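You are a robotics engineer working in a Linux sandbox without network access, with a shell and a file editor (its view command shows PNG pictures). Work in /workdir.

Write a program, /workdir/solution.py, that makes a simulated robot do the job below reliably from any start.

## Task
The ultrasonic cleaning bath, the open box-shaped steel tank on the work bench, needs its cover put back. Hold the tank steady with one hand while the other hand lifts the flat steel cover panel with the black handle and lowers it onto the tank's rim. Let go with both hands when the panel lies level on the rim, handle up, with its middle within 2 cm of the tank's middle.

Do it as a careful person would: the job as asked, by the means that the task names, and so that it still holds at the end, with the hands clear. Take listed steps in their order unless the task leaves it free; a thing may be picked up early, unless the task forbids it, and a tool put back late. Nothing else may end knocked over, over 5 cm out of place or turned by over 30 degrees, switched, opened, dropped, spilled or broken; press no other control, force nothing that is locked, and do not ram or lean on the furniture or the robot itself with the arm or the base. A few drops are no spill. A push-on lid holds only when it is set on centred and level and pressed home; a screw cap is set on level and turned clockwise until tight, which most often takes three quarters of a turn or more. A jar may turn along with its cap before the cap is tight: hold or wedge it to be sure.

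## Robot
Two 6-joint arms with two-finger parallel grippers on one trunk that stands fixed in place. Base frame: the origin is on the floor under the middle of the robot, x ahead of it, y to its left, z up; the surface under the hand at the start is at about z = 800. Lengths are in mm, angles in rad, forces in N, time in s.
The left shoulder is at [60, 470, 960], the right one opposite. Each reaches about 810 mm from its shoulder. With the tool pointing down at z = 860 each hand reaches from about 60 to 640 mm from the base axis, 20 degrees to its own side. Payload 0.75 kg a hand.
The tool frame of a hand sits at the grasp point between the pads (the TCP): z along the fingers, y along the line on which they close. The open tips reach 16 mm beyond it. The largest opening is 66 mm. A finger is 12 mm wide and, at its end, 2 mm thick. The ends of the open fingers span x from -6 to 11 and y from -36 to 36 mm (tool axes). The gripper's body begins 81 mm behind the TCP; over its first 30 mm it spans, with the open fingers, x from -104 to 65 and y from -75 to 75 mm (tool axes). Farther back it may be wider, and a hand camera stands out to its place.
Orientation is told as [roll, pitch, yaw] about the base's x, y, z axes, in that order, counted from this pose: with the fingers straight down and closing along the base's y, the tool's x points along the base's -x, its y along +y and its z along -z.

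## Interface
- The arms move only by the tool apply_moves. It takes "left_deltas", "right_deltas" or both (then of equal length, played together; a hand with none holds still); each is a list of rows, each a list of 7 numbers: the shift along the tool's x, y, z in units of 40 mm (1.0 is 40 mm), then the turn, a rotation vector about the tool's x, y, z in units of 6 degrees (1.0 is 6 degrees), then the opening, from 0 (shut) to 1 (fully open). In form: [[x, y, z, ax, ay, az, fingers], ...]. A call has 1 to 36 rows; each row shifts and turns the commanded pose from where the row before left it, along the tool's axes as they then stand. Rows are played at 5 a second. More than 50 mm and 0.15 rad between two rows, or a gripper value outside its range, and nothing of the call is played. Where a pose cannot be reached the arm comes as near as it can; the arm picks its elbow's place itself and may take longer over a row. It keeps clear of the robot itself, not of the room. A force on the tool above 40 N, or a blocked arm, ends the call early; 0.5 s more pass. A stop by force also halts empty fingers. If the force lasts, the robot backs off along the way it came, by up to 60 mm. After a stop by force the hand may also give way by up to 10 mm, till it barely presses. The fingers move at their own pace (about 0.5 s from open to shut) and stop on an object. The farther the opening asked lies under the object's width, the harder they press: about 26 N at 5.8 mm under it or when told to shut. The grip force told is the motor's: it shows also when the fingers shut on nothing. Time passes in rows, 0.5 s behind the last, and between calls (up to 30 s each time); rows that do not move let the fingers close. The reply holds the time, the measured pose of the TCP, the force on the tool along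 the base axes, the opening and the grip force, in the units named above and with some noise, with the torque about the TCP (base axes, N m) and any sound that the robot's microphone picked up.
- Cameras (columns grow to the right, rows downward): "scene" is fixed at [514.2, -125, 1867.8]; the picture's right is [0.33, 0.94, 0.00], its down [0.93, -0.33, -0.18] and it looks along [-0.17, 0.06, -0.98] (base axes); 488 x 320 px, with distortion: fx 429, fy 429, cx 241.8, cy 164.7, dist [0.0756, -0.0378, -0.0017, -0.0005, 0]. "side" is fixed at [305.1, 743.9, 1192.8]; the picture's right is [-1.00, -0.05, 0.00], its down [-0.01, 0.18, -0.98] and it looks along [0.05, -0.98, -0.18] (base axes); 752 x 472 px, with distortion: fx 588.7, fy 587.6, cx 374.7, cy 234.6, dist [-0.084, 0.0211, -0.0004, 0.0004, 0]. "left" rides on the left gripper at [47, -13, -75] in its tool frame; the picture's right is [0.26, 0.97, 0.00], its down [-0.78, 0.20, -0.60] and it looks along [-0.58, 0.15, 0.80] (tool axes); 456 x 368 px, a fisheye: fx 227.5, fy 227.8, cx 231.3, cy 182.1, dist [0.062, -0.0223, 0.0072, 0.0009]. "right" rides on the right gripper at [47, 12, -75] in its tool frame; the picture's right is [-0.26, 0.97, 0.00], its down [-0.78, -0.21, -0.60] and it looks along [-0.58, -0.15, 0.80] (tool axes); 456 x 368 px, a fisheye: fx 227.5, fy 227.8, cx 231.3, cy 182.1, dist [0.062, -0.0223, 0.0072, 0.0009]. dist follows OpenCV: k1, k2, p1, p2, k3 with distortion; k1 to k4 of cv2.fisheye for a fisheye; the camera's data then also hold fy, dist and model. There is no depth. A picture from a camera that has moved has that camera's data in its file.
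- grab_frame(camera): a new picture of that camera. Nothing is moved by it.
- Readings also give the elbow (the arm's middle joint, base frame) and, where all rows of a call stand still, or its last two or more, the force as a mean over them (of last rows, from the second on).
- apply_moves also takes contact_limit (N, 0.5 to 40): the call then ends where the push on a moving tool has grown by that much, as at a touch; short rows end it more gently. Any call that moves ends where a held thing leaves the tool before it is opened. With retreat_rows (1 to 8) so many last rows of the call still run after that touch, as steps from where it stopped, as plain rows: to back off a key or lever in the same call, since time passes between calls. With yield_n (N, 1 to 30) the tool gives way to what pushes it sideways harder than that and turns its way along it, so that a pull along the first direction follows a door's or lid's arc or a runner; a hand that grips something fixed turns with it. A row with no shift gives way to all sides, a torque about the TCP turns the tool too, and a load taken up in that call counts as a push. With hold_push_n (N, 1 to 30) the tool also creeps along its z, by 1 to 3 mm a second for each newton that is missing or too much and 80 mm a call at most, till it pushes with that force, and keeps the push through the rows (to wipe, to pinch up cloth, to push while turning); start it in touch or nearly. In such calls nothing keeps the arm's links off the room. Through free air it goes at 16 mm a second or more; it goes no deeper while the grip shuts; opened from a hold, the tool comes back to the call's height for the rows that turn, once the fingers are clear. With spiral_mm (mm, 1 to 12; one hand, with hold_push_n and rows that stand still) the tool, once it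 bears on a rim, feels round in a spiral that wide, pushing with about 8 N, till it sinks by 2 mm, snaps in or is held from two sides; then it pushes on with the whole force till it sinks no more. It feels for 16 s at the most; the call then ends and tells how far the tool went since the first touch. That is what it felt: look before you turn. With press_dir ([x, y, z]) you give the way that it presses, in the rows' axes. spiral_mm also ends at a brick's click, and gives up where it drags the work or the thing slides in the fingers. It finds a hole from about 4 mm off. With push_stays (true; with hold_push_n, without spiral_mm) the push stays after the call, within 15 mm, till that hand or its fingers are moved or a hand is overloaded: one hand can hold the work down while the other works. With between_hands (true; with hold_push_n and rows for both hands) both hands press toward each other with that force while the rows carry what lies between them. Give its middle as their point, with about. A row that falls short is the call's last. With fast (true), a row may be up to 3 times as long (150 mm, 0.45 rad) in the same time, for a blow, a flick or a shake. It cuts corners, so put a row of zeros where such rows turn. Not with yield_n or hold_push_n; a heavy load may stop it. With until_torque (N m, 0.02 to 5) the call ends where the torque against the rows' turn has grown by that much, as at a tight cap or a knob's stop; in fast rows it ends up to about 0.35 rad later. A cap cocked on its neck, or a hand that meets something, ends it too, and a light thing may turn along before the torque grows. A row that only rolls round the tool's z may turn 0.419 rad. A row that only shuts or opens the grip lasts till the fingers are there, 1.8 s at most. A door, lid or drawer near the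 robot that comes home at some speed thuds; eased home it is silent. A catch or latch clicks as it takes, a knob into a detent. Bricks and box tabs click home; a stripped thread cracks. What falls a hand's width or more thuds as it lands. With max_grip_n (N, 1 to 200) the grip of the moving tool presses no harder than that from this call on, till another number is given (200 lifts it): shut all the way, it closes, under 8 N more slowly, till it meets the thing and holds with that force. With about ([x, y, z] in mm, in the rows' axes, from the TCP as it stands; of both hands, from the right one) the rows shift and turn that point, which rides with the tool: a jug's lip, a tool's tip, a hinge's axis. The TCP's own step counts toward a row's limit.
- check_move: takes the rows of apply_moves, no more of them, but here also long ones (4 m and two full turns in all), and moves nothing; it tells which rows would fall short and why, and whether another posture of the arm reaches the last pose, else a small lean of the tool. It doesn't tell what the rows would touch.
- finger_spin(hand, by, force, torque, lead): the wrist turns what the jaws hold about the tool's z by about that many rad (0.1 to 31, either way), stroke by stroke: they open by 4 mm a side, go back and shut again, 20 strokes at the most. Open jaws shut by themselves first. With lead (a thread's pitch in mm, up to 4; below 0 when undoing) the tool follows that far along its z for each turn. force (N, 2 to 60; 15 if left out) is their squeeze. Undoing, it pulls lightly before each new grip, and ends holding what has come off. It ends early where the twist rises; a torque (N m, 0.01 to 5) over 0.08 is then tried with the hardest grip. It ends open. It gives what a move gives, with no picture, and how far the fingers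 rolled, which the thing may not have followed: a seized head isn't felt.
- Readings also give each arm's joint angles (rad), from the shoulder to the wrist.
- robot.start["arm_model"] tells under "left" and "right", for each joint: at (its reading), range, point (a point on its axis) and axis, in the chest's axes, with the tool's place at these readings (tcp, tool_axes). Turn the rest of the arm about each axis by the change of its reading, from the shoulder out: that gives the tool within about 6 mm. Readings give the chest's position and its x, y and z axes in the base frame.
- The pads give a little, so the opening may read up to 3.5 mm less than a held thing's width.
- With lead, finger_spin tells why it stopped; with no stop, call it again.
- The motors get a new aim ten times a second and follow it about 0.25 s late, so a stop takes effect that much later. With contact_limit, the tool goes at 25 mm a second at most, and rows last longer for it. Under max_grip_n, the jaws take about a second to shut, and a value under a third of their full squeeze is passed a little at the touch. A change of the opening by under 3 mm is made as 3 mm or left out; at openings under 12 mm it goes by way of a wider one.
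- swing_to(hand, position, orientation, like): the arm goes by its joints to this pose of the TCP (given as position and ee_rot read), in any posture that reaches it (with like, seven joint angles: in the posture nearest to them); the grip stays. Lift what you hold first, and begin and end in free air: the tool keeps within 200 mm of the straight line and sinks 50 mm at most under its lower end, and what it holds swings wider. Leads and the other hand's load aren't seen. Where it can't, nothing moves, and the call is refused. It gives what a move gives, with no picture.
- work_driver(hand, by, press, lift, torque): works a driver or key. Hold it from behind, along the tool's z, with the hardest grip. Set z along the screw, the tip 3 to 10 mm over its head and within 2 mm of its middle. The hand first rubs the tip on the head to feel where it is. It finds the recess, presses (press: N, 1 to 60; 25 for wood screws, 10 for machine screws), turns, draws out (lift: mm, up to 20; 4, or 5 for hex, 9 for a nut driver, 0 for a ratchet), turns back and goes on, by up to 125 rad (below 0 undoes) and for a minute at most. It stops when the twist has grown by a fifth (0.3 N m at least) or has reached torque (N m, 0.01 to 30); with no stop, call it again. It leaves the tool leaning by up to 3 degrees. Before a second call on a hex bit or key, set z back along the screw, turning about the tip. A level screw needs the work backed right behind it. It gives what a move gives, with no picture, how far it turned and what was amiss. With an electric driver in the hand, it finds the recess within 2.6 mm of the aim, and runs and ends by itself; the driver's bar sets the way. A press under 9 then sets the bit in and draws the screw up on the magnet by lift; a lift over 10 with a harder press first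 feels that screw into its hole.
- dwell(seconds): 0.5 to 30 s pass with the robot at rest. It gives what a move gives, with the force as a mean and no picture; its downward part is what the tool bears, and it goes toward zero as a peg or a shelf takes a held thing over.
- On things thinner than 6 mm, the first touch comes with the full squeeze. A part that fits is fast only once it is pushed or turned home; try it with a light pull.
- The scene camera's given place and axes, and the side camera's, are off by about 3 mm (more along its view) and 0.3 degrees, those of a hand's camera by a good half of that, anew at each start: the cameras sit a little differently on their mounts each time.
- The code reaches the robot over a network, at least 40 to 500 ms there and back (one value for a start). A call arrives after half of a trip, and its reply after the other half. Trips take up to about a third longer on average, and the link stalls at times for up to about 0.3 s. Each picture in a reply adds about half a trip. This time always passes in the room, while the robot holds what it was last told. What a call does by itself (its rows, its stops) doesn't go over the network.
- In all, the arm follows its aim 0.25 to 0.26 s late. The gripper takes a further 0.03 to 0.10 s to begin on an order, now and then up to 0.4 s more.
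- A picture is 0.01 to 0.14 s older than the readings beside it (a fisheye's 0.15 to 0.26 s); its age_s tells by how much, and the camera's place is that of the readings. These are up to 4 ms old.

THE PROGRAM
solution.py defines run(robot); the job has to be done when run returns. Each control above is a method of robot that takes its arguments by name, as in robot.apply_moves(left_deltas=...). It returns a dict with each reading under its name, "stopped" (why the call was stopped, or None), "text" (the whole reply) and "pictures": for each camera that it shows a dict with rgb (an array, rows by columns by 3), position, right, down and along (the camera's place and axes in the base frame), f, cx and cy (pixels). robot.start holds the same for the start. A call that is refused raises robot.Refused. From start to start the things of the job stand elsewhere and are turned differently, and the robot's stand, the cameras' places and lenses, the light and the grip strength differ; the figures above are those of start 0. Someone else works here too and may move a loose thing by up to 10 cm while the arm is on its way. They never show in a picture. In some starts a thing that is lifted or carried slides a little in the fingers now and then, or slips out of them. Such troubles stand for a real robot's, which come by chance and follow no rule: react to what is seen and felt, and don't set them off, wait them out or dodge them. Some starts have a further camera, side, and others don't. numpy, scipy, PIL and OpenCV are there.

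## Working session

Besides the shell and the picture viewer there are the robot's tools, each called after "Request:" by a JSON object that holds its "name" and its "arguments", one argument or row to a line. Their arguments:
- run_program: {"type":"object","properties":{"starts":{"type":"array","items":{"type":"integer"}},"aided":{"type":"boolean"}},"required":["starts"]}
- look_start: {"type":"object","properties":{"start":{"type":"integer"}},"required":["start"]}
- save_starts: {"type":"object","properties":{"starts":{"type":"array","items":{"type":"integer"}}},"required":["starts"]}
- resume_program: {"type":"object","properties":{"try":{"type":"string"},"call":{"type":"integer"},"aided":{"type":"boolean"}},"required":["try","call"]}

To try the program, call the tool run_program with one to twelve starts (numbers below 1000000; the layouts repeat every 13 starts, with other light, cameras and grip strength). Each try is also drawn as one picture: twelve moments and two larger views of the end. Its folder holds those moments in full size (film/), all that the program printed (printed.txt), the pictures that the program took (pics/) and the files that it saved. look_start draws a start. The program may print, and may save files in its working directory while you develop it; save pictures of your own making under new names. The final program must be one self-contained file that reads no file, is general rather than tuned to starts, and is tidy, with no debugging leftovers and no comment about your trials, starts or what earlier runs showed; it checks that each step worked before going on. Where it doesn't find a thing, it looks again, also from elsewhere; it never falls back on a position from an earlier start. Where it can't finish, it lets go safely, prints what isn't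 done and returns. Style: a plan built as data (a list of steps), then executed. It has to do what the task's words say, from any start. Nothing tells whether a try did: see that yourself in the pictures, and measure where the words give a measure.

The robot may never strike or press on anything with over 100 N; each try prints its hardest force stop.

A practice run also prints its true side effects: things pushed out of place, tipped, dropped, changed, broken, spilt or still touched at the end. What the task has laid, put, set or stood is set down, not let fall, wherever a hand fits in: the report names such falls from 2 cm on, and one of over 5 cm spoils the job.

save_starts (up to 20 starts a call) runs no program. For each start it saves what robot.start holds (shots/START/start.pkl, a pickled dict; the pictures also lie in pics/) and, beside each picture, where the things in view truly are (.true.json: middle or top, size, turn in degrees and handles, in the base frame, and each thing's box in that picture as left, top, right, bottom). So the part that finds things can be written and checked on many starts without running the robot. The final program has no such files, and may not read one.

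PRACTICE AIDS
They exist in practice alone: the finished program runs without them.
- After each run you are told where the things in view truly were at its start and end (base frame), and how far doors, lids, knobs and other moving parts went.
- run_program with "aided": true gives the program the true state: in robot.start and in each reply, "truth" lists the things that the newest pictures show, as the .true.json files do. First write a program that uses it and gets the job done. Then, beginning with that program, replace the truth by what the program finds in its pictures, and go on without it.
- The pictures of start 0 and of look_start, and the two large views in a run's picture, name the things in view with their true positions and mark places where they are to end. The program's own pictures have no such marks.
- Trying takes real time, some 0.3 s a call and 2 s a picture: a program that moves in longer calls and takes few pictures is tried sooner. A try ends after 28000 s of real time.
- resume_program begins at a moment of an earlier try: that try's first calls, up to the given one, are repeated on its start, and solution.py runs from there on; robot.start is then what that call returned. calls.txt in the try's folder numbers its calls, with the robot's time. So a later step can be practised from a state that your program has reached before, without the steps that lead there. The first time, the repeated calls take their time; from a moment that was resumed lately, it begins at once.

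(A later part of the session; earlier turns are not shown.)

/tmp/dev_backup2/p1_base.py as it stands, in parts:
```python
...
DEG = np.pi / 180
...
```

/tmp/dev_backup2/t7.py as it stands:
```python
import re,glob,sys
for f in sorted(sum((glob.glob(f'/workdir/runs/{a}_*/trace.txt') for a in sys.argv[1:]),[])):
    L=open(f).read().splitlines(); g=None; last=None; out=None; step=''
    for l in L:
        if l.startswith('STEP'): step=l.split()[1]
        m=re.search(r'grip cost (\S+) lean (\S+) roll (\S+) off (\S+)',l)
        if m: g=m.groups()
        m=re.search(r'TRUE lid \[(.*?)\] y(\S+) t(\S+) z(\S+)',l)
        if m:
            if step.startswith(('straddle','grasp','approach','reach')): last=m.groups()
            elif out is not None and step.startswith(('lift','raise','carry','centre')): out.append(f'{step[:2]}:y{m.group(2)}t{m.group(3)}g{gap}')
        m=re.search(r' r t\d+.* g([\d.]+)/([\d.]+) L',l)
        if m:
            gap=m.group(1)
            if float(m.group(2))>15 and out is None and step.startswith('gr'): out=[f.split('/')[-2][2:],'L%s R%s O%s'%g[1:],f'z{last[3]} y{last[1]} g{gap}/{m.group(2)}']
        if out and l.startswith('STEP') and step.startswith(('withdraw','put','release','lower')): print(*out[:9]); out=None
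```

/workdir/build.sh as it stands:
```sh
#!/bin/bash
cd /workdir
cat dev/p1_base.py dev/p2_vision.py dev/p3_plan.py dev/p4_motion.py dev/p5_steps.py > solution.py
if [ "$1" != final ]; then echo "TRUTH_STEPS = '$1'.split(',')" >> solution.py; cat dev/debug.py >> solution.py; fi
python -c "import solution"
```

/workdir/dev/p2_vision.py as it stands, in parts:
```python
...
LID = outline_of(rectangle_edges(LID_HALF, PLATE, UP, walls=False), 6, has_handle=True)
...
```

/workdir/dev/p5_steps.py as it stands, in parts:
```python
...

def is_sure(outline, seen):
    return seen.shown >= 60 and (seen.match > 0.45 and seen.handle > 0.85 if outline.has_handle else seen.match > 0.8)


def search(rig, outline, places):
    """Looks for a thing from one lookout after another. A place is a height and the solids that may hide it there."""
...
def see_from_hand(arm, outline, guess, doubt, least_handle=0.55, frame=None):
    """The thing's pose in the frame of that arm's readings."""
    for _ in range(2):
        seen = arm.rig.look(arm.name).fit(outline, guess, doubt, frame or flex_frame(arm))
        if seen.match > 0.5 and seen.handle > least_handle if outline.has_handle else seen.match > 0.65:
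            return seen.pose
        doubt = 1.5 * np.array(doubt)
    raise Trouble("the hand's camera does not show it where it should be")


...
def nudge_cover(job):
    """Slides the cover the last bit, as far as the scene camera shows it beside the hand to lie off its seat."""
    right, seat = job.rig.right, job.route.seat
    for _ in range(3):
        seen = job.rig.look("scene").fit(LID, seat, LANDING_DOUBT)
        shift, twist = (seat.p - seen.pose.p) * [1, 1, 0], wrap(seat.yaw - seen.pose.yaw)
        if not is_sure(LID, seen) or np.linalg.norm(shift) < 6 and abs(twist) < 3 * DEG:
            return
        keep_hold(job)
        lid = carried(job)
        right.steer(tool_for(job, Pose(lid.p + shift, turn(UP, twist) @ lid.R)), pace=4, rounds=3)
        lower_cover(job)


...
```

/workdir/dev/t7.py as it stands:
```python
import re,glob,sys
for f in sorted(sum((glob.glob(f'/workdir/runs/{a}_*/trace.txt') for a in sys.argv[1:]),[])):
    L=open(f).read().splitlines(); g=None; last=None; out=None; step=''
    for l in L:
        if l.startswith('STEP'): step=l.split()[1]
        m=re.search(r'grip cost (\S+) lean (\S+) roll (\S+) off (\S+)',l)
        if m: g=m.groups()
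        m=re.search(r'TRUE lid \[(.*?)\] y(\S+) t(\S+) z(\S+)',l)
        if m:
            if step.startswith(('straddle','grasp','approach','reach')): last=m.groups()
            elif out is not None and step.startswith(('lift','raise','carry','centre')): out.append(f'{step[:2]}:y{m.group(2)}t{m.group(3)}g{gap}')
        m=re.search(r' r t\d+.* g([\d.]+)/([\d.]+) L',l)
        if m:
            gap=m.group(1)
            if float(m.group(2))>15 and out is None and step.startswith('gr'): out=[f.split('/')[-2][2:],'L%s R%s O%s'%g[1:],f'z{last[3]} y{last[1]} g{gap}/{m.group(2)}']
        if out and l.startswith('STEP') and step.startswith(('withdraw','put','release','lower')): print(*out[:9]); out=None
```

Request:
{"name": "run_program", "arguments": {
  "starts": [33,23,9,11,7,10],
  "aided": true
}}

```text
start 33: the program ran to its end; ended at 197 s after 139 calls; force stops 0; side effects: none; picture: runs/012_start33/film.png
truly, at the start (base frame, mm): ultrasonic bath middle [498.0, 100.0, 890.0], turned 90.0 degrees; bath lid middle [428.0, -167.0, 816.0], turned -11.0 degrees; ultrasonic bath timer knob middle [594.0, 134.0, 832.0], turned to 0.0 degrees (shut 0.0, open 270.0); macro pad d key middle [566.0, 273.0, 820.0], slid to -0.0 (shut 0.0, open 4.0); macro pad c key middle [566.0, 297.0, 820.0], slid to -0.0 (shut 0.0, open 4.0); macro pad b key middle [566.0, 321.0, 820.0], slid to -0.0 (shut 0.0, open 4.0); macro pad a key middle [566.0, 345.0, 820.0], slid to -0.0 (shut 0.0, open 4.0); macro pad middle [590.0, 300.0, 810.0], turned -90.0 degrees; air duster trigger key middle [350.0, -500.0, 969.0], slid to -0.0 (shut 0.0, open 2.0)
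truly, at the end (base frame, mm): ultrasonic bath middle [499.0, 99.0, 890.0], turned 90.0 degrees; bath lid middle [493.0, 105.0, 996.0], turned 91.0 degrees; air duster trigger key middle [350.0, -500.0, 969.0], slid to -0.0 (shut 0.0, open 2.0); air duster middle [392.0, -500.0, 883.0], turned 90.0 degrees; macro pad d key middle [566.0, 273.0, 820.0], slid to -0.0 (shut 0.0, open 4.0); macro pad c key middle [566.0, 297.0, 820.0], slid to -0.0 (shut 0.0, open 4.0); macro pad b key middle [566.0, 321.0, 820.0], slid to -0.0 (shut 0.0, open 4.0); macro pad power switch middle [569.0, 248.0, 818.0], turned to -0.0 degrees (shut 0.0, open 24.0); macro pad a key middle [566.0, 345.0, 820.0], slid to -0.0 (shut 0.0, open 4.0); macro pad middle [590.0, 300.0, 810.0], turned -90.0 degrees; ultrasonic bath timer knob middle [595.0, 133.0, 832.0], turned to 0.0 degrees (shut 0.0, open 270.0); battery tester middle [600.0, 450.0, 814.0], turned -90.0 degrees; key switch middle [700.0, 290.0, 810.0], turned -90.0 degrees; key switch middle [700.0, 250.0, 810.0], turned -90.0 degrees; key switch middle [700.0, 330.0, 810.0], turned -90.0 degrees; switch tray middle [700.0, 290.0, 806.0], turned -90.0 degrees
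truly, parts that move: ultrasonic bath timer knob turns from 0 (shut) to 270 (open) degrees: 0 at the start, 0 to 0 on the way, 0 at the end; macro pad d key slides from 0 (shut) to 4 (open) mm: -0 at the start, -0 to -0 on the way, -0 at the end; macro pad c key slides from 0 (shut) to 4 (open) mm: -0 at the start, -0 to -0 on the way, -0 at the end; macro pad b key slides from 0 (shut) to 4 (open) mm: -0 at the start, -0 to -0 on the way, -0 at the end; macro pad a key slides from 0 (shut) to 4 (open) mm: -0 at the start, -0 to -0 on the way, -0 at the end; air duster trigger key slides from 0 (shut) to 2 (open) mm: -0 at the start, -0 to -0 on the way, -0 at the end; macro pad power switch turns from 0 (shut) to 24 (open) degrees: -0 at the start, -0 to -0 on the way, -0 at the end; label printer power switch turns from 0 (shut) to 24 (open) degrees: -0 at the start, -0 to -0 on the way, -0 at the end
Could not confirm that the cover is seated: it lies askew, 86 mm off the tank's middle.
Done: the cover lies on the rim, 6 mm from the tank's middle.

start 23: the program ran to its end; ended at 203 s after 139 calls; force stops 0; side effects: none; picture: runs/012_start23/film.png
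truly, at the start (base frame, mm): ultrasonic bath middle [498.0, 100.0, 890.0], turned 90.0 degrees; bath lid middle [408.0, -172.0, 816.0], turned -167.0 degrees; ultrasonic bath timer knob middle [594.0, 134.0, 832.0], turned to 0.0 degrees (shut 0.0, open 270.0); macro pad c key middle [566.0, 297.0, 820.0], slid to -0.0 (shut 0.0, open 4.0); macro pad b key middle [566.0, 321.0, 820.0], slid to -0.0 (shut 0.0, open 4.0); macro pad a key middle [566.0, 345.0, 820.0], slid to -0.0 (shut 0.0, open 4.0); macro pad middle [590.0, 300.0, 810.0], turned -90.0 degrees; air duster trigger key middle [350.0, -500.0, 969.0], slid to -0.0 (shut 0.0, open 2.0)
truly, at the end (base frame, mm): ultrasonic bath middle [499.0, 99.0, 890.0], turned 90.0 degrees; bath lid middle [503.0, 100.0, 996.0], turned -90.0 degrees; air duster trigger key middle [350.0, -500.0, 969.0], slid to -0.0 (shut 0.0, open 2.0); air duster middle [392.0, -500.0, 883.0], turned 90.0 degrees; macro pad d key middle [566.0, 273.0, 820.0], slid to -0.0 (shut 0.0, open 4.0); macro pad c key middle [566.0, 297.0, 820.0], slid to -0.0 (shut 0.0, open 4.0); macro pad power switch middle [569.0, 248.0, 818.0], turned to -0.0 degrees (shut 0.0, open 24.0); macro pad b key middle [566.0, 321.0, 820.0], slid to -0.0 (shut 0.0, open 4.0); macro pad a key middle [566.0, 345.0, 820.0], slid to -0.0 (shut 0.0, open 4.0); macro pad middle [590.0, 300.0, 810.0], turned -90.0 degrees; ultrasonic bath timer knob middle [595.0, 133.0, 832.0], turned to 0.0 degrees (shut 0.0, open 270.0); battery tester test key middle [578.0, 432.0, 822.0], slid to -0.0 (shut 0.0, open 2.0); battery tester middle [600.0, 450.0, 814.0], turned -90.0 degrees; key switch middle [700.0, 250.0, 810.0], turned -90.0 degrees; key switch middle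 [700.0, 290.0, 810.0], turned -90.0 degrees; switch tray middle [700.0, 290.0, 806.0], turned -90.0 degrees
truly, parts that move: ultrasonic bath timer knob turns from 0 (shut) to 270 (open) degrees: 0 at the start, 0 to 0 on the way, 0 at the end; macro pad c key slides from 0 (shut) to 4 (open) mm: -0 at the start, -0 to -0 on the way, -0 at the end; macro pad b key slides from 0 (shut) to 4 (open) mm: -0 at the start, -0 to -0 on the way, -0 at the end; macro pad a key slides from 0 (shut) to 4 (open) mm: -0 at the start, -0 to -0 on the way, -0 at the end; air duster trigger key slides from 0 (shut) to 2 (open) mm: -0 at the start, -0 to -0 on the way, -0 at the end; battery tester test key slides from 0 (shut) to 2 (open) mm: -0 at the start, -0 to -0 on the way, -0 at the end; macro pad d key slides from 0 (shut) to 4 (open) mm: -0 at the start, -0 to -0 on the way, -0 at the end; macro pad power switch turns from 0 (shut) to 24 (open) degrees: -0 at the start, -0 to -0 on the way, -0 at the end
Could not confirm that the cover is seated: it lies askew, 22 mm off the tank's middle.
Done: the cover lies on the rim, 7 mm from the tank's middle.

start 9: the program ran to its end; ended at 219 s after 136 calls; force stops 0; side effects: none; picture: runs/012_start9/film.png
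truly, at the start (base frame, mm): ultrasonic bath middle [448.0, 150.0, 890.0], turned 90.0 degrees; bath lid middle [473.0, -96.0, 816.0], turned 6.0 degrees; air duster trigger key middle [300.0, -450.0, 969.0], slid to -0.0 (shut 0.0, open 2.0); ultrasonic bath timer knob middle [544.0, 184.0, 832.0], turned to 0.0 degrees (shut 0.0, open 270.0); macro pad c key middle [516.0, 347.0, 820.0], slid to -0.0 (shut 0.0, open 4.0); air duster middle [343.0, -450.0, 883.0], turned 90.0 degrees; macro pad b key middle [516.0, 371.0, 820.0], slid to -0.0 (shut 0.0, open 4.0); macro pad a key middle [516.0, 395.0, 820.0], slid to -0.0 (shut 0.0, open 4.0)
truly, at the end (base frame, mm): ultrasonic bath middle [449.0, 150.0, 890.0], turned 90.0 degrees; bath lid middle [449.0, 152.0, 996.0], turned 89.0 degrees; air duster trigger key middle [300.0, -450.0, 969.0], slid to -0.0 (shut 0.0, open 2.0); air duster middle [343.0, -450.0, 883.0], turned 90.0 degrees; macro pad d key middle [516.0, 323.0, 820.0], slid to -0.0 (shut 0.0, open 4.0); macro pad c key middle [516.0, 347.0, 820.0], slid to -0.0 (shut 0.0, open 4.0); macro pad power switch middle [519.0, 298.0, 818.0], turned to -0.0 degrees (shut 0.0, open 24.0); macro pad b key middle [516.0, 371.0, 820.0], slid to -0.0 (shut 0.0, open 4.0); macro pad a key middle [516.0, 395.0, 820.0], slid to -0.0 (shut 0.0, open 4.0); macro pad middle [540.0, 350.0, 810.0], turned -90.0 degrees; ultrasonic bath timer knob middle [546.0, 183.0, 832.0], turned to 0.0 degrees (shut 0.0, open 270.0); battery tester test key middle [528.0, 482.0, 822.0], slid to -0.0 (shut 0.0, open 2.0); battery tester middle [550.0, 500.0, 814.0], turned -90.0 degrees; key switch middle [650.0, 300.0, 810.0], turned -90.0 degrees; key switch middle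 [650.0, 340.0, 810.0], turned -90.0 degrees; switch tray middle [650.0, 340.0, 806.0], turned -90.0 degrees
truly, parts that move: air duster trigger key slides from 0 (shut) to 2 (open) mm: -0 at the start, -0 to -0 on the way, -0 at the end; ultrasonic bath timer knob turns from 0 (shut) to 270 (open) degrees: 0 at the start, 0 to 0 on the way, 0 at the end; macro pad c key slides from 0 (shut) to 4 (open) mm: -0 at the start, -0 to -0 on the way, -0 at the end; macro pad b key slides from 0 (shut) to 4 (open) mm: -0 at the start, -0 to -0 on the way, -0 at the end; macro pad a key slides from 0 (shut) to 4 (open) mm: -0 at the start, -0 to -0 on the way, -0 at the end; battery tester test key slides from 0 (shut) to 2 (open) mm: -0 at the start, -0 to -0 on the way, -0 at the end; macro pad d key slides from 0 (shut) to 4 (open) mm: -0 at the start, -0 to -0 on the way, -0 at the end; macro pad power switch turns from 0 (shut) to 24 (open) degrees: -0 at the start, -0 to -0 on the way, -0 at the end
Could not confirm that the cover is seated: it lies askew, 69 mm off the tank's middle.
Done: the cover lies on the rim, 2 mm from the tank's middle.

start 11: the program ran to its end; ended at 211 s after 148 calls; force stops 0; side effects: none; picture: runs/012_start11/film.png
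truly, at the start (base frame, mm): ultrasonic bath middle [448.0, 150.0, 890.0], turned 90.0 degrees; bath lid middle [493.0, -123.0, 816.0], turned -165.0 degrees; air duster trigger key middle [300.0, -450.0, 969.0], slid to -0.0 (shut 0.0, open 2.0); macro pad b key middle [516.0, 371.0, 820.0], slid to -0.0 (shut 0.0, open 4.0); macro pad middle [540.0, 350.0, 810.0], turned -90.0 degrees; macro pad a key middle [516.0, 395.0, 820.0], slid to -0.0 (shut 0.0, open 4.0); air duster middle [343.0, -450.0, 883.0], turned 90.0 degrees
truly, at the end (base frame, mm): ultrasonic bath middle [449.0, 150.0, 890.0], turned 90.0 degrees; bath lid middle [448.0, 150.0, 996.0], turned -91.0 degrees; air duster trigger key middle [300.0, -450.0, 969.0], slid to -0.0 (shut 0.0, open 2.0); air duster middle [343.0, -450.0, 883.0], turned 90.0 degrees; macro pad d key middle [516.0, 323.0, 820.0], slid to -0.0 (shut 0.0, open 4.0); macro pad c key middle [516.0, 347.0, 820.0], slid to -0.0 (shut 0.0, open 4.0); macro pad b key middle [516.0, 371.0, 820.0], slid to -0.0 (shut 0.0, open 4.0); macro pad power switch middle [519.0, 298.0, 818.0], turned to -0.0 degrees (shut 0.0, open 24.0); macro pad a key middle [516.0, 395.0, 820.0], slid to -0.0 (shut 0.0, open 4.0); macro pad middle [540.0, 350.0, 810.0], turned -90.0 degrees; battery tester test key middle [528.0, 482.0, 822.0], slid to -0.0 (shut 0.0, open 2.0); battery tester middle [550.0, 500.0, 814.0], turned -90.0 degrees; key switch middle [650.0, 340.0, 810.0], turned -90.0 degrees; key switch middle [650.0, 300.0, 810.0], turned -90.0 degrees; key switch middle [650.0, 380.0, 810.0], turned -90.0 degrees; switch tray middle [650.0, 340.0, 806.0], turned -90.0 degrees
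truly, parts that move: air duster trigger key slides from 0 (shut) to 2 (open) mm: -0 at the start, -0 to -0 on the way, -0 at the end; macro pad b key slides from 0 (shut) to 4 (open) mm: -0 at the start, -0 to -0 on the way, -0 at the end; macro pad a key slides from 0 (shut) to 4 (open) mm: -0 at the start, -0 to -0 on the way, -0 at the end; battery tester test key slides from 0 (shut) to 2 (open) mm: -0 at the start, -0 to -0 on the way, -0 at the end; macro pad d key slides from 0 (shut) to 4 (open) mm: -0 at the start, -0 to -0 on the way, -0 at the end; macro pad c key slides from 0 (shut) to 4 (open) mm: -0 at the start, -0 to -0 on the way, -0 at the end; macro pad power switch turns from 0 (shut) to 24 (open) degrees: -0 at the start, -0 to -0 on the way, -0 at the end; badge press ram slides from 0 (shut) to 60 (open) mm: -0 at the start, -0 to -0 on the way, -0 at the end
Could not confirm that the cover is seated: it lies askew, 30 mm off the tank's middle.
Done: the cover lies on the rim, 1 mm from the tank's middle.

start 7: the program ran to its end; ended at 125 s after 91 calls; force stops 0; side effects: none; picture: runs/012_start7/film.png
truly, at the start (base frame, mm): ultrasonic bath middle [498.0, 100.0, 890.0], turned 90.0 degrees; bath lid middle [428.0, -167.0, 816.0], turned -11.0 degrees; ultrasonic bath timer knob middle [594.0, 134.0, 832.0], turned to 0.0 degrees (shut 0.0, open 270.0); macro pad c key middle [566.0, 297.0, 820.0], slid to -0.0 (shut 0.0, open 4.0); macro pad b key middle [566.0, 321.0, 820.0], slid to -0.0 (shut 0.0, open 4.0); macro pad a key middle [566.0, 345.0, 820.0], slid to -0.0 (shut 0.0, open 4.0); air duster trigger key middle [350.0, -500.0, 969.0], slid to -0.0 (shut 0.0, open 2.0); macro pad middle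 [590.0, 300.0, 810.0], turned -90.0 degrees
truly, at the end (base frame, mm): ultrasonic bath middle [498.0, 100.0, 890.0], turned 90.0 degrees; bath lid middle [500.0, 99.0, 996.0], turned 88.0 degrees; air duster trigger key middle [350.0, -500.0, 969.0], slid to -0.0 (shut 0.0, open 2.0); air duster middle [392.0, -500.0, 883.0], turned 90.0 degrees; macro pad d key middle [566.0, 273.0, 820.0], slid to -0.0 (shut 0.0, open 4.0); macro pad c key middle [566.0, 297.0, 820.0], slid to -0.0 (shut 0.0, open 4.0); macro pad b key middle [566.0, 321.0, 820.0], slid to -0.0 (shut 0.0, open 4.0); macro pad power switch middle [569.0, 248.0, 818.0], turned to -0.0 degrees (shut 0.0, open 24.0); macro pad a key middle [566.0, 345.0, 820.0], slid to -0.0 (shut 0.0, open 4.0); macro pad middle [590.0, 300.0, 810.0], turned -90.0 degrees; ultrasonic bath timer knob middle [595.0, 133.0, 832.0], turned to 0.0 degrees (shut 0.0, open 270.0); battery tester test key middle [578.0, 432.0, 822.0], slid to -0.0 (shut 0.0, open 2.0); battery tester middle [600.0, 450.0, 814.0], turned -90.0 degrees; key switch middle [700.0, 290.0, 810.0], turned -90.0 degrees; key switch middle [700.0, 250.0, 810.0], turned -90.0 degrees; key switch middle [700.0, 330.0, 810.0], turned -90.0 degrees
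truly, parts that move: ultrasonic bath timer knob turns from 0 (shut) to 270 (open) degrees: 0 at the start, 0 to 0 on the way, 0 at the end; macro pad c key slides from 0 (shut) to 4 (open) mm: -0 at the start, -0 to -0 on the way, -0 at the end; macro pad b key slides from 0 (shut) to 4 (open) mm: -0 at the start, -0 to -0 on the way, -0 at the end; macro pad a key slides from 0 (shut) to 4 (open) mm: -0 at the start, -0 to -0 on the way, -0 at the end; air duster trigger key slides from 0 (shut) to 2 (open) mm: -0 at the start, -0 to -0 on the way, -0 at the end; battery tester test key slides from 0 (shut) to 2 (open) mm: -0 at the start, -0 to -0 on the way, -0 at the end; macro pad d key slides from 0 (shut) to 4 (open) mm: -0 at the start, -0 to -0 on the way, -0 at the end; macro pad power switch turns from 0 (shut) to 24 (open) degrees: -0 at the start, -0 to -0 on the way, -0 at the end
Done: the cover lies on the rim, 2 mm from the tank's middle.

start 10: the program ran to its end; ended at 194 s after 137 calls; force stops 0; side effects: none; picture: runs/012_start10/film.png
truly, at the start (base frame, mm): ultrasonic bath middle [498.0, 100.0, 890.0], turned 90.0 degrees; bath lid middle [408.0, -172.0, 816.0], turned -167.0 degrees; ultrasonic bath timer knob middle [594.0, 134.0, 832.0], turned to 0.0 degrees (shut 0.0, open 270.0); macro pad d key middle [566.0, 273.0, 820.0], slid to -0.0 (shut 0.0, open 4.0); air duster trigger key middle [350.0, -500.0, 969.0], slid to -0.0 (shut 0.0, open 2.0); macro pad c key middle [566.0, 297.0, 820.0], slid to -0.0 (shut 0.0, open 4.0); macro pad b key middle [566.0, 321.0, 820.0], slid to -0.0 (shut 0.0, open 4.0); macro pad a key middle [566.0, 345.0, 820.0], slid to -0.0 (shut 0.0, open 4.0); macro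 pad middle [590.0, 300.0, 810.0], turned -90.0 degrees
truly, at the end (base frame, mm): ultrasonic bath middle [499.0, 99.0, 890.0], turned 90.0 degrees; bath lid middle [502.0, 101.0, 996.0], turned -89.0 degrees; air duster trigger key middle [350.0, -500.0, 969.0], slid to -0.0 (shut 0.0, open 2.0); air duster middle [392.0, -500.0, 883.0], turned 90.0 degrees; macro pad d key middle [566.0, 273.0, 820.0], slid to -0.0 (shut 0.0, open 4.0); macro pad c key middle [566.0, 297.0, 820.0], slid to -0.0 (shut 0.0, open 4.0); macro pad power switch middle [569.0, 248.0, 818.0], turned to -0.0 degrees (shut 0.0, open 24.0); macro pad b key middle [566.0, 321.0, 820.0], slid to -0.0 (shut 0.0, open 4.0); macro pad a key middle [566.0, 345.0, 820.0], slid to -0.0 (shut 0.0, open 4.0); macro pad middle [590.0, 300.0, 810.0], turned -90.0 degrees; ultrasonic bath timer knob middle [595.0, 133.0, 832.0], turned to 0.0 degrees (shut 0.0, open 270.0); battery tester test key middle [578.0, 432.0, 822.0], slid to -0.0 (shut 0.0, open 2.0); battery tester middle [600.0, 450.0, 814.0], turned -90.0 degrees; key switch middle [700.0, 250.0, 810.0], turned -90.0 degrees; key switch middle [700.0, 290.0, 810.0], turned -90.0 degrees; switch tray middle [700.0, 290.0, 806.0], turned -90.0 degrees
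truly, parts that move: ultrasonic bath timer knob turns from 0 (shut) to 270 (open) degrees: 0 at the start, 0 to 0 on the way, 0 at the end; macro pad d key slides from 0 (shut) to 4 (open) mm: -0 at the start, -0 to -0 on the way, -0 at the end; air duster trigger key slides from 0 (shut) to 2 (open) mm: -0 at the start, -0 to -0 on the way, -0 at the end; macro pad c key slides from 0 (shut) to 4 (open) mm: -0 at the start, -0 to -0 on the way, -0 at the end; macro pad b key slides from 0 (shut) to 4 (open) mm: -0 at the start, -0 to -0 on the way, -0 at the end; macro pad a key slides from 0 (shut) to 4 (open) mm: -0 at the start, -0 to -0 on the way, -0 at the end; battery tester test key slides from 0 (shut) to 2 (open) mm: -0 at the start, -0 to -0 on the way, -0 at the end; macro pad power switch turns from 0 (shut) to 24 (open) degrees: -0 at the start, -0 to -0 on the way, -0 at the end
Could not confirm that the cover is seated: it lies askew, 18 mm off the tank's middle.
Done: the cover lies on the rim, 4 mm from the tank's middle.
```

```bash
cd /workdir && for s in 33 23; do echo == $s; grep -v "^  [a-z_ ]\{10\} [lr] t" runs/012_start$s/trace.txt | cut -c1-220 | sed -n '/STEP reach_cover/,/STEP check_cover/p' | head -60; done
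```

```text
== 33
STEP reach_cover
    grip cost 12.1 lean 55 roll -3 off -6 short 0.0 yaw -12 seat [496.2  18.6 980. ]
    look 6 scene TRUE lid [428.0, -167.0, 816.0] y-11 t0 z800  tank [498.0, 100.0, 890.0] y90 t0 z800
    fit 6 scene LID p[ 426.  -174.7  799.6] y168.7 up[-0.  0.] d[ 0.2 -0.4 -0.4] m0.97 n181 h1.00 M156
    fit 6 scene LID p[ 425.9 -174.6  799.7] y168.7 up[-0.  0.] d[ 0.9 -1.6 -0.3] m0.97 n181 h1.00 M156
    fit 6 scene LID p[ 425.6 -174.5  799.9] y168.6 up[-0. -0.] d[15.6 -4.5 -0.1] m0.97 n181 h1.00 M152
    look 7 scene TRUE lid [428.0, -167.0, 816.0] y-11 t0 z800  tank [498.0, 100.0, 890.0] y90 t0 z800
    fit 7 scene LID p[ 425.9 -175.3  799.4] y168.9 up[ 0. -0.] d[ 0.2 -1.  -0.6] m1.00 n126 h1.00 M122
    fit 7 scene LID p[ 425.9 -175.2  799.5] y168.8 up[ 0. -0.] d[ 0.9 -2.2 -0.5] m1.00 n126 h1.00 M122
STEP straddle_handle
    look 8 right TRUE lid [428.0, -167.0, 816.0] y-11 t0 z800  tank [498.0, 100.0, 890.0] y90 t0 z800
    fit 8 right LID p[ 437.2 -156.2  808.2] y-7.3 up[-3.1  2.3] d[11.5 18.1  8.2] m0.97 n112 h0.89 M95
    look 9 right TRUE lid [428.0, -167.0, 816.0] y-11 t0 z800  tank [498.0, 100.0, 890.0] y90 t0 z800
    fit 9 right LID p[ 434.6 -151.6  808.9] y-6.8 up[-3.1  2.1] d[-2.6  4.6  0.7] m0.93 n137 h0.81 M104
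    look 10 right TRUE lid [428.0, -167.0, 816.0] y-11 t0 z800  tank [498.0, 100.0, 890.0] y90 t0 z800
    fit 10 right LID p[ 432.4 -149.4  808.5] y-6.6 up[-3.   2.1] d[-2.2  2.1 -0.3] m0.84 n115 h0.86 M78
STEP grip_handle
  AT grip_handle [ 432.4 -149.4  808.5] -6.6 [-3.   2.1] seat [496.2  18.6 980. ] 89.9 SLIDE [ 0.5 -0.   1.1] [-0.  -0.   0.1]
STEP lift_cover
    look 11 right TRUE lid [430.0, -164.0, 847.0] y-11 t1 z829  tank [498.0, 100.0, 890.0] y90 t0 z800
    fit 11 right LID p[ 433.4 -146.5  839.9] y-6.6 up[-3.4  1.4] d[-0.6  0.2  0.1] m0.97 n34 h1.00 M57
  AT lift_cover [ 433.4 -146.5  839.9] -6.6 [-3.4  1.4] seat [496.2  18.6 980. ] 89.9 SLIDE [0.  0.  1.2] [0.1 0.2 0.1]
STEP raise_cover
    look 12 right TRUE lid [431.0, -179.0, 1044.0] y-8 t5 z1015  tank [498.0, 100.0, 890.0] y90 t0 z800
    fit 12 right LID p[ 434.5 -171.7 1038.6] y-6.6 up[0.9 0.7] d[-0.2  0.1  0.1] m0.97 n33 h0.87 M53
  AT raise_cover [ 434.5 -171.7 1038.6] -6.6 [0.9 0.7] seat [496.2  18.6 980. ] 89.9 SLIDE [-0.2  0.1  1.3] [-0.   0.2 -0. ]
STEP carry_cover
    look 13 right TRUE lid [480.0, -14.0, 1073.0] y87 t5 z1045  tank [498.0, 100.0, 890.0] y90 t0 z800
    fit 13 right LID p[ 472.9   -9.5 1042.7] y89.9 up[1.2 1.3] d[ 0.1 -0.2  0.4] m0.92 n24 h1.00 M50
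  AT carry_cover [ 472.9   -9.5 1042.7] 89.9 [1.2 1.3] seat [496.2  18.6 980. ] 89.9 SLIDE [-0.5 -0.   1.7] [-0.1 -0.   0.2]
STEP centre_cover
    look 14 right TRUE lid [505.0, 13.0, 1039.0] y87 t5 z1009  tank [498.0, 100.0, 890.0] y90 t0 z800
    fit 14 right LID p[ 496.3   20.1 1008.8] y90.1 up[-0.1 -0.3] d[-0.   0.2 -0.1] m1.00 n26 h1.00 M52
  AT centre_cover [ 496.3   20.1 1008.8] 90.1 [-0.1 -0.3] seat [496.2  18.6 980. ] 89.9 SLIDE [-0.3  0.   1.6] [-0.  -0.1  0.1]
STEP lower_cover
  AT lower_cover [496.4  22.4 965.7] 90.2 [ 0.1 -1.9] seat [496.2  18.6 980. ] 89.9 SLIDE [-0.3  0.   1.6] [-0.  -0.1  0.1]
STEP withdraw_right
STEP check_cover
STEP reach_cover
    grip cost 4.8 lean 49 roll -36 off -6 short 2.5 yaw 87 seat [496.3  93.6 980. ]
    look 17 scene TRUE lid [506.0, 14.0, 996.0] y87 t0 z980  tank [499.0, 100.0, 890.0] y90 t0 z800
    fit 17 scene LID p[504.6   8.3 980.1] y87.4 up[ 0. -0.] d[ 0.  -0.   0.1] m0.90 n179 h0.91 M135
    fit 17 scene LID p[504.6   8.3 980.2] y87.4 up[ 0. -0.] d[1.6 1.3 0.2] m0.90 n179 h0.91 M135
    look 18 scene TRUE lid [506.0, 14.0, 996.0] y87 t0 z980  tank [499.0, 100.0, 890.0] y90 t0 z800
    fit 18 scene LID p[504.6   8.3 980.1] y87.4 up[ 0. -0.] d[ 0.  -0.1  0.1] m0.90 n179 h0.91 M134
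    fit 18 scene LID p[504.6   8.3 980.2] y87.4 up[ 0. -0.] d[1.6 1.3 0.2] m0.90 n179 h0.91 M134
STEP straddle_handle
    look 19 right TRUE lid [506.0, 14.0, 996.0] y87 t0 z980  tank [499.0, 100.0, 890.0] y90 t0 z800
    fit 19 right LID p[501.7  14.9 967.3] y90.2 up[-2.7  4.2] d[ -2.9   6.5 -12.7] m0.82 n150 h0.83 M99
    look 20 right TRUE lid [506.0, 14.0, 996.0] y87 t0 z980  tank [499.0, 100.0, 890.0] y90 t0 z800
    fit 20 right LID p[499.   19.9 972.3] y90.3 up[-2.8  3.9] d[-2.6  5.   5. ] m0.83 n154 h0.92 M90
    look 21 right TRUE lid [506.0, 14.0, 996.0] y87 t0 z980  tank [499.0, 100.0, 890.0] y90 t0 z800
    fit 21 right LID p[497.7  20.1 972.8] y90.1 up[-2.5  4.2] d[-1.3  0.2  0.4] m0.76 n141 h0.89 M72
STEP grip_handle
  AT grip_handle [497.7  20.1 972.8] 90.1 [-2.5  4.2] seat [485.3 104.6 966.1] 92.7 SLIDE [ 0.7 -0.2  0.6] [ 0.1 -0.2  0.2]
STEP lift_cover
    look 22 right TRUE lid [507.0, 13.0, 1019.0] y87 t0 z1003  tank [499.0, 100.0, 890.0] y90 t0 z800
    fit 22 right LID p[498.8  18.5 995.7] y89.8 up[-2.4  4.3] d[ 0.5  0.  -0.3] m0.95 n43 h1.00 M64
  AT lift_cover [498.8  18.5 995.7] 89.8 [-2.4  4.3] seat [485.3 104.6 966.1] 92.7 SLIDE [ 0.7 -0.2  0.1] [-0.3 -0.3  0.1]
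STEP centre_cover
== 23
STEP reach_cover
    grip cost 8.6 lean 52 roll -33 off -6 short 3.8 yaw 13 seat [503.7  97.  980. ]
    look 6 scene TRUE lid [408.0, -172.0, 816.0] y-167 t0 z800  tank [498.0, 100.0, 890.0] y90 t0 z800
    fit 6 scene LID p[ 413.6 -175.1  800. ] y12.7 up[-0. -0.] d[-0.4 -0.2 -0. ] m0.97 n200 h1.00 M162
    fit 6 scene LID p[ 413.7 -175.   800.1] y12.6 up[-0. -0.] d[-2.3 -2.   0.1] m0.98 n201 h1.00 M164
    fit 6 scene LID p[ 413.  -175.2  799.6] y12.6 up[ 0. -0.] d[12.   3.8 -0.4] m0.97 n201 h1.00 M161
    look 7 scene TRUE lid [408.0, -172.0, 816.0] y-167 t0 z800  tank [498.0, 100.0, 890.0] y90 t0 z800
    fit 7 scene LID p[ 413.4 -175.2  800. ] y12.7 up[ 0. -0.] d[-0.6 -0.3  0. ] m0.87 n145 h1.00 M124
    fit 7 scene LID p[ 414.7 -175.8  799.9] y14.3 up[-0.  0.] d[-1.3  0.2 -0.1] m0.93 n149 h1.00 M133
STEP straddle_handle
    look 8 right TRUE lid [408.0, -172.0, 816.0] y-167 t0 z800  tank [498.0, 100.0, 890.0] y90 t0 z800
    fit 8 right LID p[ 415.7 -152.4  806.4] y15.8 up[-3.  -0.5] d[ 1.7 22.5  6.4] m0.97 n87 h0.91 M74
    look 9 right TRUE lid [408.0, -172.0, 816.0] y-167 t0 z800  tank [498.0, 100.0, 890.0] y90 t0 z800
    fit 9 right LID p[ 413.8 -150.3  805.2] y16.3 up[-2.8 -0.8] d[-1.9  2.1 -1.2] m0.94 n111 h0.84 M86
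    look 10 right TRUE lid [408.0, -172.0, 816.0] y-167 t0 z800  tank [498.0, 100.0, 890.0] y90 t0 z800
    fit 10 right LID p[ 409.5 -150.5  805.1] y16.2 up[-2.2 -1. ] d[-4.3 -0.2 -0.2] m0.89 n113 h0.90 M80
STEP grip_handle
  AT grip_handle [ 409.5 -150.5  805.1] 16.2 [-2.2 -1. ] seat [503.7  97.  980. ] 90.2 SLIDE [ 0.9 -0.9  1.3] [-0.1  0.2 -0.2]
STEP lift_cover
    look 11 right TRUE lid [410.0, -173.0, 844.0] y-167 t0 z828  tank [498.0, 100.0, 890.0] y90 t0 z800
    fit 11 right LID p[ 410.3 -151.4  833.9] y16.5 up[-2.6 -0.9] d[-1.2 -0.6 -0.3] m0.85 n47 h1.00 M64
  AT lift_cover [ 410.3 -151.4  833.9] 16.5 [-2.6 -0.9] seat [503.7  97.  980. ] 90.2 SLIDE [-0.5 -1.   0.9] [-0.   0.1  0.2]
STEP raise_cover
    look 12 right TRUE lid [407.0, -209.0, 1053.0] y-165 t4 z1026  tank [498.0, 100.0, 890.0] y90 t0 z800
    fit 12 right LID p[ 409.8 -195.2 1047.2] y15.8 up[ 0.  -0.2] d[-0.7  0.   0.2] m1.00 n46 h1.00 M71
  AT raise_cover [ 409.8 -195.2 1047.2] 15.8 [ 0.  -0.2] seat [503.7  97.  980. ] 90.2 SLIDE [-1.2 -0.9  1.2] [ 0. -0.  0.]
STEP carry_cover
    look 13 right TRUE lid [487.0, 60.0, 1064.0] y-89 t3 z1043  tank [498.0, 100.0, 890.0] y90 t0 z800
    fit 13 right LID p[ 479.1   69.5 1042.5] y90.2 up[1.4 1.8] d[-0.8  0.1  0.9] m0.93 n42 h1.00 M61
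  AT carry_cover [ 479.1   69.5 1042.5] 90.2 [1.4 1.8] seat [503.7  97.  980. ] 90.2 SLIDE [-1.  -0.9  2.3] [ 0.6  0.3 -0.1]
STEP centre_cover
    look 14 right TRUE lid [513.0, 86.0, 1028.0] y-89 t3 z1005  tank [498.0, 100.0, 890.0] y90 t0 z800
    fit 14 right LID p[ 504.4   96.  1005.3] y90.5 up[-0.2  0.1] d[ 0.5 -0.1 -0.3] m0.88 n43 h1.00 M62
  AT centre_cover [ 504.4   96.  1005.3] 90.5 [-0.2  0.1] seat [503.7  97.  980. ] 90.2 SLIDE [-1.1 -0.9  1.9] [-0.1  0.2 -0.1]
STEP lower_cover
  AT lower_cover [506.4  98.8 973.4] 90.3 [-0.9 -1.1] seat [503.7  97.  980. ] 90.2 SLIDE [-1.1 -0.9  1.9] [-0.1  0.2 -0.1]
STEP nudge_cover
    look 15 scene TRUE lid [516.0, 87.0, 996.0] y-89 t0 z980  tank [499.0, 100.0, 890.0] y90 t0 z800
    fit 15 scene LID p[521.4  84.  980.3] y90.9 up[ 0.  -0.1] d[ 17.7 -13.    0.3] m0.91 n130 h0.66 M96
  AT nudge_cover [506.4  98.8 973.4] 90.3 [-0.9 -1.1] seat [503.7  97.  980. ] 90.2 SLIDE [-1.1 -0.9  1.9] [-0.1  0.2 -0.1]
STEP withdraw_right
STEP check_cover
STEP reach_cover
    grip cost 6.2 lean 43 roll -42 off -12 short 3.5 yaw 91 seat [503.7  97.  980. ]
    look 18 scene TRUE lid [516.0, 87.0, 996.0] y-89 t0 z980  tank [499.0, 99.0, 890.0] y90 t0 z800
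    fit 18 scene LID p[521.9  83.6 980.1] y91.1 up[ 0. -0.] d[ 0.  -0.2  0.1] m0.96 n195 h0.96 M154
    fit 18 scene LID p[521.9  83.7 980.1] y91.0 up[ 0. -0.] d[ 0.9 -1.3  0.1] m0.95 n195 h0.96 M153
    fit 18 scene LID p[521.8  84.4 980.1] y90.8 up[ 0. -0.] d[  0.8 -15.6   0.1] m0.92 n195 h0.96 M147
    look 19 scene TRUE lid [516.0, 87.0, 996.0] y-89 t0 z980  tank [499.0, 99.0, 890.0] y90 t0 z800
    fit 19 scene LID p[521.8  83.4 979.6] y91.0 up[ 0. -0.] d[-0.  -0.4 -0.4] m0.95 n152 h0.93 M126
    fit 19 scene LID p[521.8  83.5 979.7] y90.9 up[ 0. -0.] d[ 0.8 -1.5 -0.3] m0.95 n152 h0.93 M126
    fit 19 scene LID p[521.7  85.1 979.6] y90.7 up[ 0. -0.] d[  0.7 -14.9  -0.4] m0.89 n153 h0.94 M119
STEP straddle_handle
    look 20 right TRUE lid [516.0, 87.0, 996.0] y-89 t0 z980  tank [499.0, 99.0, 890.0] y90 t0 z800
    fit 20 right LID p[510.   89.3 979.1] y91.6 up[-0.4  0.9] d[-11.8   5.4  -0.9] m0.78 n107 h0.83 M77
    look 21 right TRUE lid [516.0, 87.0, 996.0] y-89 t0 z980  tank [499.0, 99.0, 890.0] y90 t0 z800
    fit 21 right LID p[507.6  93.2 978.5] y90.2 up[-1.4  1.4] d[-2.5  3.9 -0.6] m0.82 n127 h0.77 M88
    look 22 right TRUE lid [516.0, 87.0, 996.0] y-89 t0 z980  tank [499.0, 99.0, 890.0] y90 t0 z800
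    fit 22 right LID p[507.8  96.1 977.7] y89.9 up[-1.9  1.6] d[ 0.2  3.  -0.8] m0.80 n122 h0.90 M74
STEP grip_handle
```

```bash
cd /workdir && for s in 33 23 9 11 7 10; do echo == $s; sed -n '/STEP nudge_cover/,/STEP withdraw_right/p' runs/012_start$s/trace.txt | cut -c1-200 | grep -v "^STEP"; done; python dev/t7.py 012
```

```text
== 33
    look 24 scene TRUE lid [493.0, 104.0, 996.0] y91 t0 z980  tank [499.0, 100.0, 890.0] y90 t0 z800
    fit 24 scene LID p[493.6  96.6 980.3] y92.8 up[-0.   0.1] d[-2.6  2.9  0.3] m0.77 n119 h0.71 M74
  AT nudge_cover [485.6 109.8 971.8] 92.4 [-3.3  2.8] seat [485.3 104.6 966.1] 92.7 SLIDE [ 0.7 -0.2 -0.2] [-0.2 -0.1 -0.1]
== 23
    look 15 scene TRUE lid [516.0, 87.0, 996.0] y-89 t0 z980  tank [499.0, 100.0, 890.0] y90 t0 z800
    fit 15 scene LID p[521.4  84.  980.3] y90.9 up[ 0.  -0.1] d[ 17.7 -13.    0.3] m0.91 n130 h0.66 M96
  AT nudge_cover [506.4  98.8 973.4] 90.3 [-0.9 -1.1] seat [503.7  97.  980. ] 90.2 SLIDE [-1.1 -0.9  1.9] [-0.1  0.2 -0.1]
    look 25 scene TRUE lid [503.0, 101.0, 996.0] y-90 t0 z980  tank [499.0, 99.0, 890.0] y90 t0 z800
    fit 25 scene LID p[508.1 101.2 977.4] y90.0 up[0.  0.2] d[ 4.4  4.2 -2.6] m0.93 n154 h0.62 M115
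  AT nudge_cover [494.1 110.7 978.3] 89.2 [-3.3  0.6] seat [489.9 109.5 976.8] 89.2 SLIDE [-0.8 -0.1 -0.7] [-0.3 -0.3  0.5]
== 9
    look 24 scene TRUE lid [449.0, 152.0, 996.0] y89 t0 z980  tank [449.0, 150.0, 890.0] y89 t0 z800
    fit 24 scene LID p[444.6 149.1 979.9] y90.6 up[-0.   0.3] d[ 2.8  0.  -0.1] m0.93 n109 h1.00 M92
  AT nudge_cover [456.1 144.  984.6] 88.8 [ 1.  -2.1] seat [457.6 141.6 984.7] 88.6 SLIDE [-0.9 -1.  -0.1] [ 0.3 -1.   0. ]
== 11
    look 24 scene TRUE lid [452.0, 154.0, 996.0] y-90 t0 z980  tank [449.0, 150.0, 890.0] y90 t0 z800
    fit 24 scene LID p[457.2 162.6 979.8] y89.7 up[0.  0.1] d[ 4.4  5.1 -0.2] m0.92 n125 h1.00 M106
  nudge_cove r t172 n3 p[ 443.4  137.1 1020.7] lag[-2.7 -2.   0.1] [-0.2  0.6  0.2] F[12.8 20.4 11.5] |27| sp560 g7.3/24.3 L41.1/6.7 
  nudge_cove r t172 n2 p[ 441.5  134.4 1020.8] lag[-3.6 -1.5  0.2] [-0.6  0.9  0.2] F[ 9.3 14.8  7.6] |19| sp557 g7.3/23.7 L41.1/6.5 
  nudge_cove r t174 n3 p[ 441.9  134.5 1020.7] lag[-0.4 -0.1 -4.9] [-0.2  0.2 -0. ] F[ 2.7  4.9 10.1] |12| sp557 g7.3/23.6 L41.1/6.4 
  nudge_cove r t175 n2 p[ 442.6  135.1 1020.3] lag[-1.1 -0.7 -9.5] [-0.7  0.6 -0. ] F[ 6.9  9.6 13.2] |18| sp556 g7.3/24.2 L41.1/6.4 
  nudge_cove r t176 n2 p[ 443.1  135.5 1020.1] lag[ -1.6  -1.1 -14.3] [-1.2  1.1 -0.1] F[ 7.9 11.1 15.2] |20| sp555 g7.3/24.5 L41.1/6.4 
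  nudge_cove r t177 n4 p[ 443.1  135.4 1020.2] lag[ 0.   0.1 -0.1] [0.1 0.2 0. ] F[-2.  -3.   7.5] |8| sp555 g7.3/24.3 L41.1/6.6 
    look 25 scene TRUE lid [450.0, 150.0, 996.0] y-91 t0 z980  tank [449.0, 150.0, 890.0] y90 t0 z800
    fit 25 scene LID p[455.4 159.8 980.1] y90.1 up[-0.1  0.1] d[2.6 2.3 0.1] m0.83 n128 h1.00 M100
  AT nudge_cover [449.1 148.7 987.1] 88.7 [-2.3 -5.4] seat [449.7 150.3 989.8] 87.6 SLIDE [-1.7  1.3 -3.9] [-1.4 -0.3  1. ]
== 7
    look 15 scene TRUE lid [503.0, 90.0, 996.0] y85 t0 z980  tank [498.0, 100.0, 890.0] y90 t0 z800
    fit 15 scene LID p[496.1  92.  979.4] y85.4 up[0.1 0.1] d[ 5.4 -7.8 -0.6] m0.63 n118 h0.97 M70
  nudge_cove r t88 n6 p[ 484.8   94.9 1004.9] lag[-1.9  2.8  1.1] [-0.  -0.4  0.5] F[-15.4 -14.9   1.7] |21| sp572 g7.3/27.4 L42.0/5.5 
  nudge_cove r t90 n2 p[ 484.7   95.8 1005.1] lag[-3.7  4.7  2. ] [ 0.  -0.5  0.8] F[-17.9 -21.7   0.3] |28| sp572 g7.3/28.1 L42.0/5.6 
  nudge_cove r t90 n2 p[ 484.2   97.2 1005.2] lag[-5.   5.3  2.8] [ 0.3 -0.3  0.8] F[-19.8 -21.7  -1.6] |29| sp573 g7.3/28.0 L42.0/5.7 
  nudge_cove r t92 n4 p[ 483.6   98.1 1004.8] lag[ 0.6 -0.9 -4.6] [-0.3  0.1 -0.4] F[ 3.8  2.3 10.3] |11| sp573 g7.3/27.7 L42.0/5.2 
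  nudge_cove r t93 n2 p[ 484.1   98.4 1004.6] lag[ 0.1 -1.2 -9.4] [-1.1  0.2 -0.3] F[15.2 13.7 14.5] |25| sp572 g7.3/28.1 L42.0/5.1 
  nudge_cove r t94 n2 p[ 483.9   98.5 1004.5] lag[  0.3  -1.3 -14.3] [-1.4  0.5 -0.3] F[14.2 13.6 15.7] |25| sp571 g7.3/28.0 L42.0/5.1 
  nudge_cove r t95 n4 p[ 483.9   98.5 1004.5] lag[0. 0. 0.] [-0.  -0.2  0.2] F[2.9 2.6 7.3] |8| sp571 g7.3/28.2 L42.0/5.3 
    look 16 scene TRUE lid [499.0, 99.0, 996.0] y88 t0 z980  tank [498.0, 100.0, 890.0] y90 t0 z800
    fit 16 scene LID p[495.3 101.3 980.5] y90.5 up[ 0.  -0.3] d[4.5 1.5 0.5] m0.85 n117 h0.97 M89
  AT nudge_cover [488.2 109.5 971.3] 94.5 [-1.3 -1.5] seat [490.7  99.9 980. ] 90.0 SLIDE [-2.1 -0.8 -1.7] [-0.5 -0.1  0.1]
== 10
    look 15 scene TRUE lid [515.0, 94.0, 996.0] y-90 t0 z980  tank [499.0, 100.0, 890.0] y90 t0 z800
    fit 15 scene LID p[518.8  94.  981.7] y90.2 up[-0.1 -0. ] d[16.1 -5.6  1.7] m0.89 n138 h0.74 M107
  AT nudge_cover [504.  101.1 976.4] 89.5 [-0.1 -0.8] seat [502.7  99.6 980. ] 89.9 SLIDE [-2.2  0.4  1.2] [ 0.9  1.6 -0.3]
    look 25 scene TRUE lid [502.0, 101.0, 996.0] y-89 t0 z980  tank [499.0, 100.0, 890.0] y90 t0 z800
    fit 25 scene LID p[506.2  97.4 981.8] y90.1 up[-0.1  0.1] d[ 3.4 -2.1  1.8] m0.99 n136 h1.00 M127
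  AT nudge_cover [491.8 105.4 973.2] 89.4 [-2.1  1.4] seat [487.3 103.5 974. ] 89.6 SLIDE [ 0.9  1.3 -1.9] [-1.2  1.4 -0. ]
2_start10 L43 R-42 O-12 z800 y-167 g7.0/33.1 li:y-167t1g7.0 ra:y-165t5g7.0 ca:y-89t3g7.0 ce:y-89t3g7.0
2_start10 L49 R-39 O-12 z980 y-90 g7.0/32.9 li:y-89t0g7.0 ce:y-89t1g7.0
2_start11 L49 R-36 O0 z800 y-165 g7.3/24.1 li:y-166t0g7.3 ra:y-167t2g7.3 ca:y-88t4g7.3 ce:y-88t3g7.3
2_start11 L49 R-39 O-12 z980 y-87 g7.3/24.4 li:y-87t0g7.3 ce:y-91t2g7.3
2_start23 L52 R-33 O-6 z800 y-167 g7.2/33.1 li:y-167t0g7.2 ra:y-165t4g7.2 ca:y-89t3g7.2 ce:y-89t3g7.2
2_start23 L43 R-42 O-12 z980 y-89 g7.2/33.2 li:y-89t1g7.2 ce:y-90t0g7.2
2_start33 L55 R-3 O-6 z800 y-11 g5.3/32.2 li:y-11t1g5.3 ra:y-8t5g5.3 ca:y87t5g5.3 ce:y87t5g5.3
2_start33 L49 R-36 O-6 z980 y87 g7.2/32.1 li:y87t0g7.2 ce:y91t1g7.2
2_start7 L55 R-27 O-12 z800 y-11 g7.3/28.0 li:y-12t0g7.3 ra:y-10t5g7.3 ca:y87t5g7.3 ce:y86t4g7.3
2_start9 L49 R-15 O0 z800 y6 g5.8/33.1 li:y4t0g5.8 ra:y4t3g5.8 ca:y90t3g5.8 ce:y90t2g5.8
2_start9 L58 R-33 O-6 z980 y90 g7.2/33.0 li:y89t1g7.2 ce:y88t1g7.2
```

```bash
cd /workdir && python - <<'E'
import re
p='dev/p5_steps.py'; s=open(p).read()
s=s.replace('''def is_sure(outline, seen):
    return seen.shown >= 60 and (seen.match > 0.45 and seen.handle > 0.85 if outline.has_handle else seen.match > 0.8)
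''','''def is_sure(outline, seen):
    if outline.has_handle:
        return seen.shown >= 60 and seen.match > 0.45 and seen.handle > 0.85
    return seen.shown >= 60 and seen.match > 0.8
''')
s=s.replace('''        if not is_sure(LID, seen) or np.linalg.norm(shift) < 6 and abs(twist) < 3 * DEG:
            return
''','''        is_unclear = seen.shown < 60 or seen.match < 0.55 or seen.handle < 0.4
        if is_unclear or (np.linalg.norm(shift) < 6 and abs(twist) < 3 * DEG):
            return
''')
s=s.replace('''        if seen.match > 0.5 and seen.handle > least_handle if outline.has_handle else seen.match > 0.65:
            return seen.pose
''','''        if (seen.match > 0.5 and seen.handle > least_handle) if outline.has_handle else seen.match > 0.65:
            return seen.pose
''')
open(p,'w').write(s)
E
./build.sh none; cp -r dev /tmp/dev_backup3
```

```text
(no output)
```

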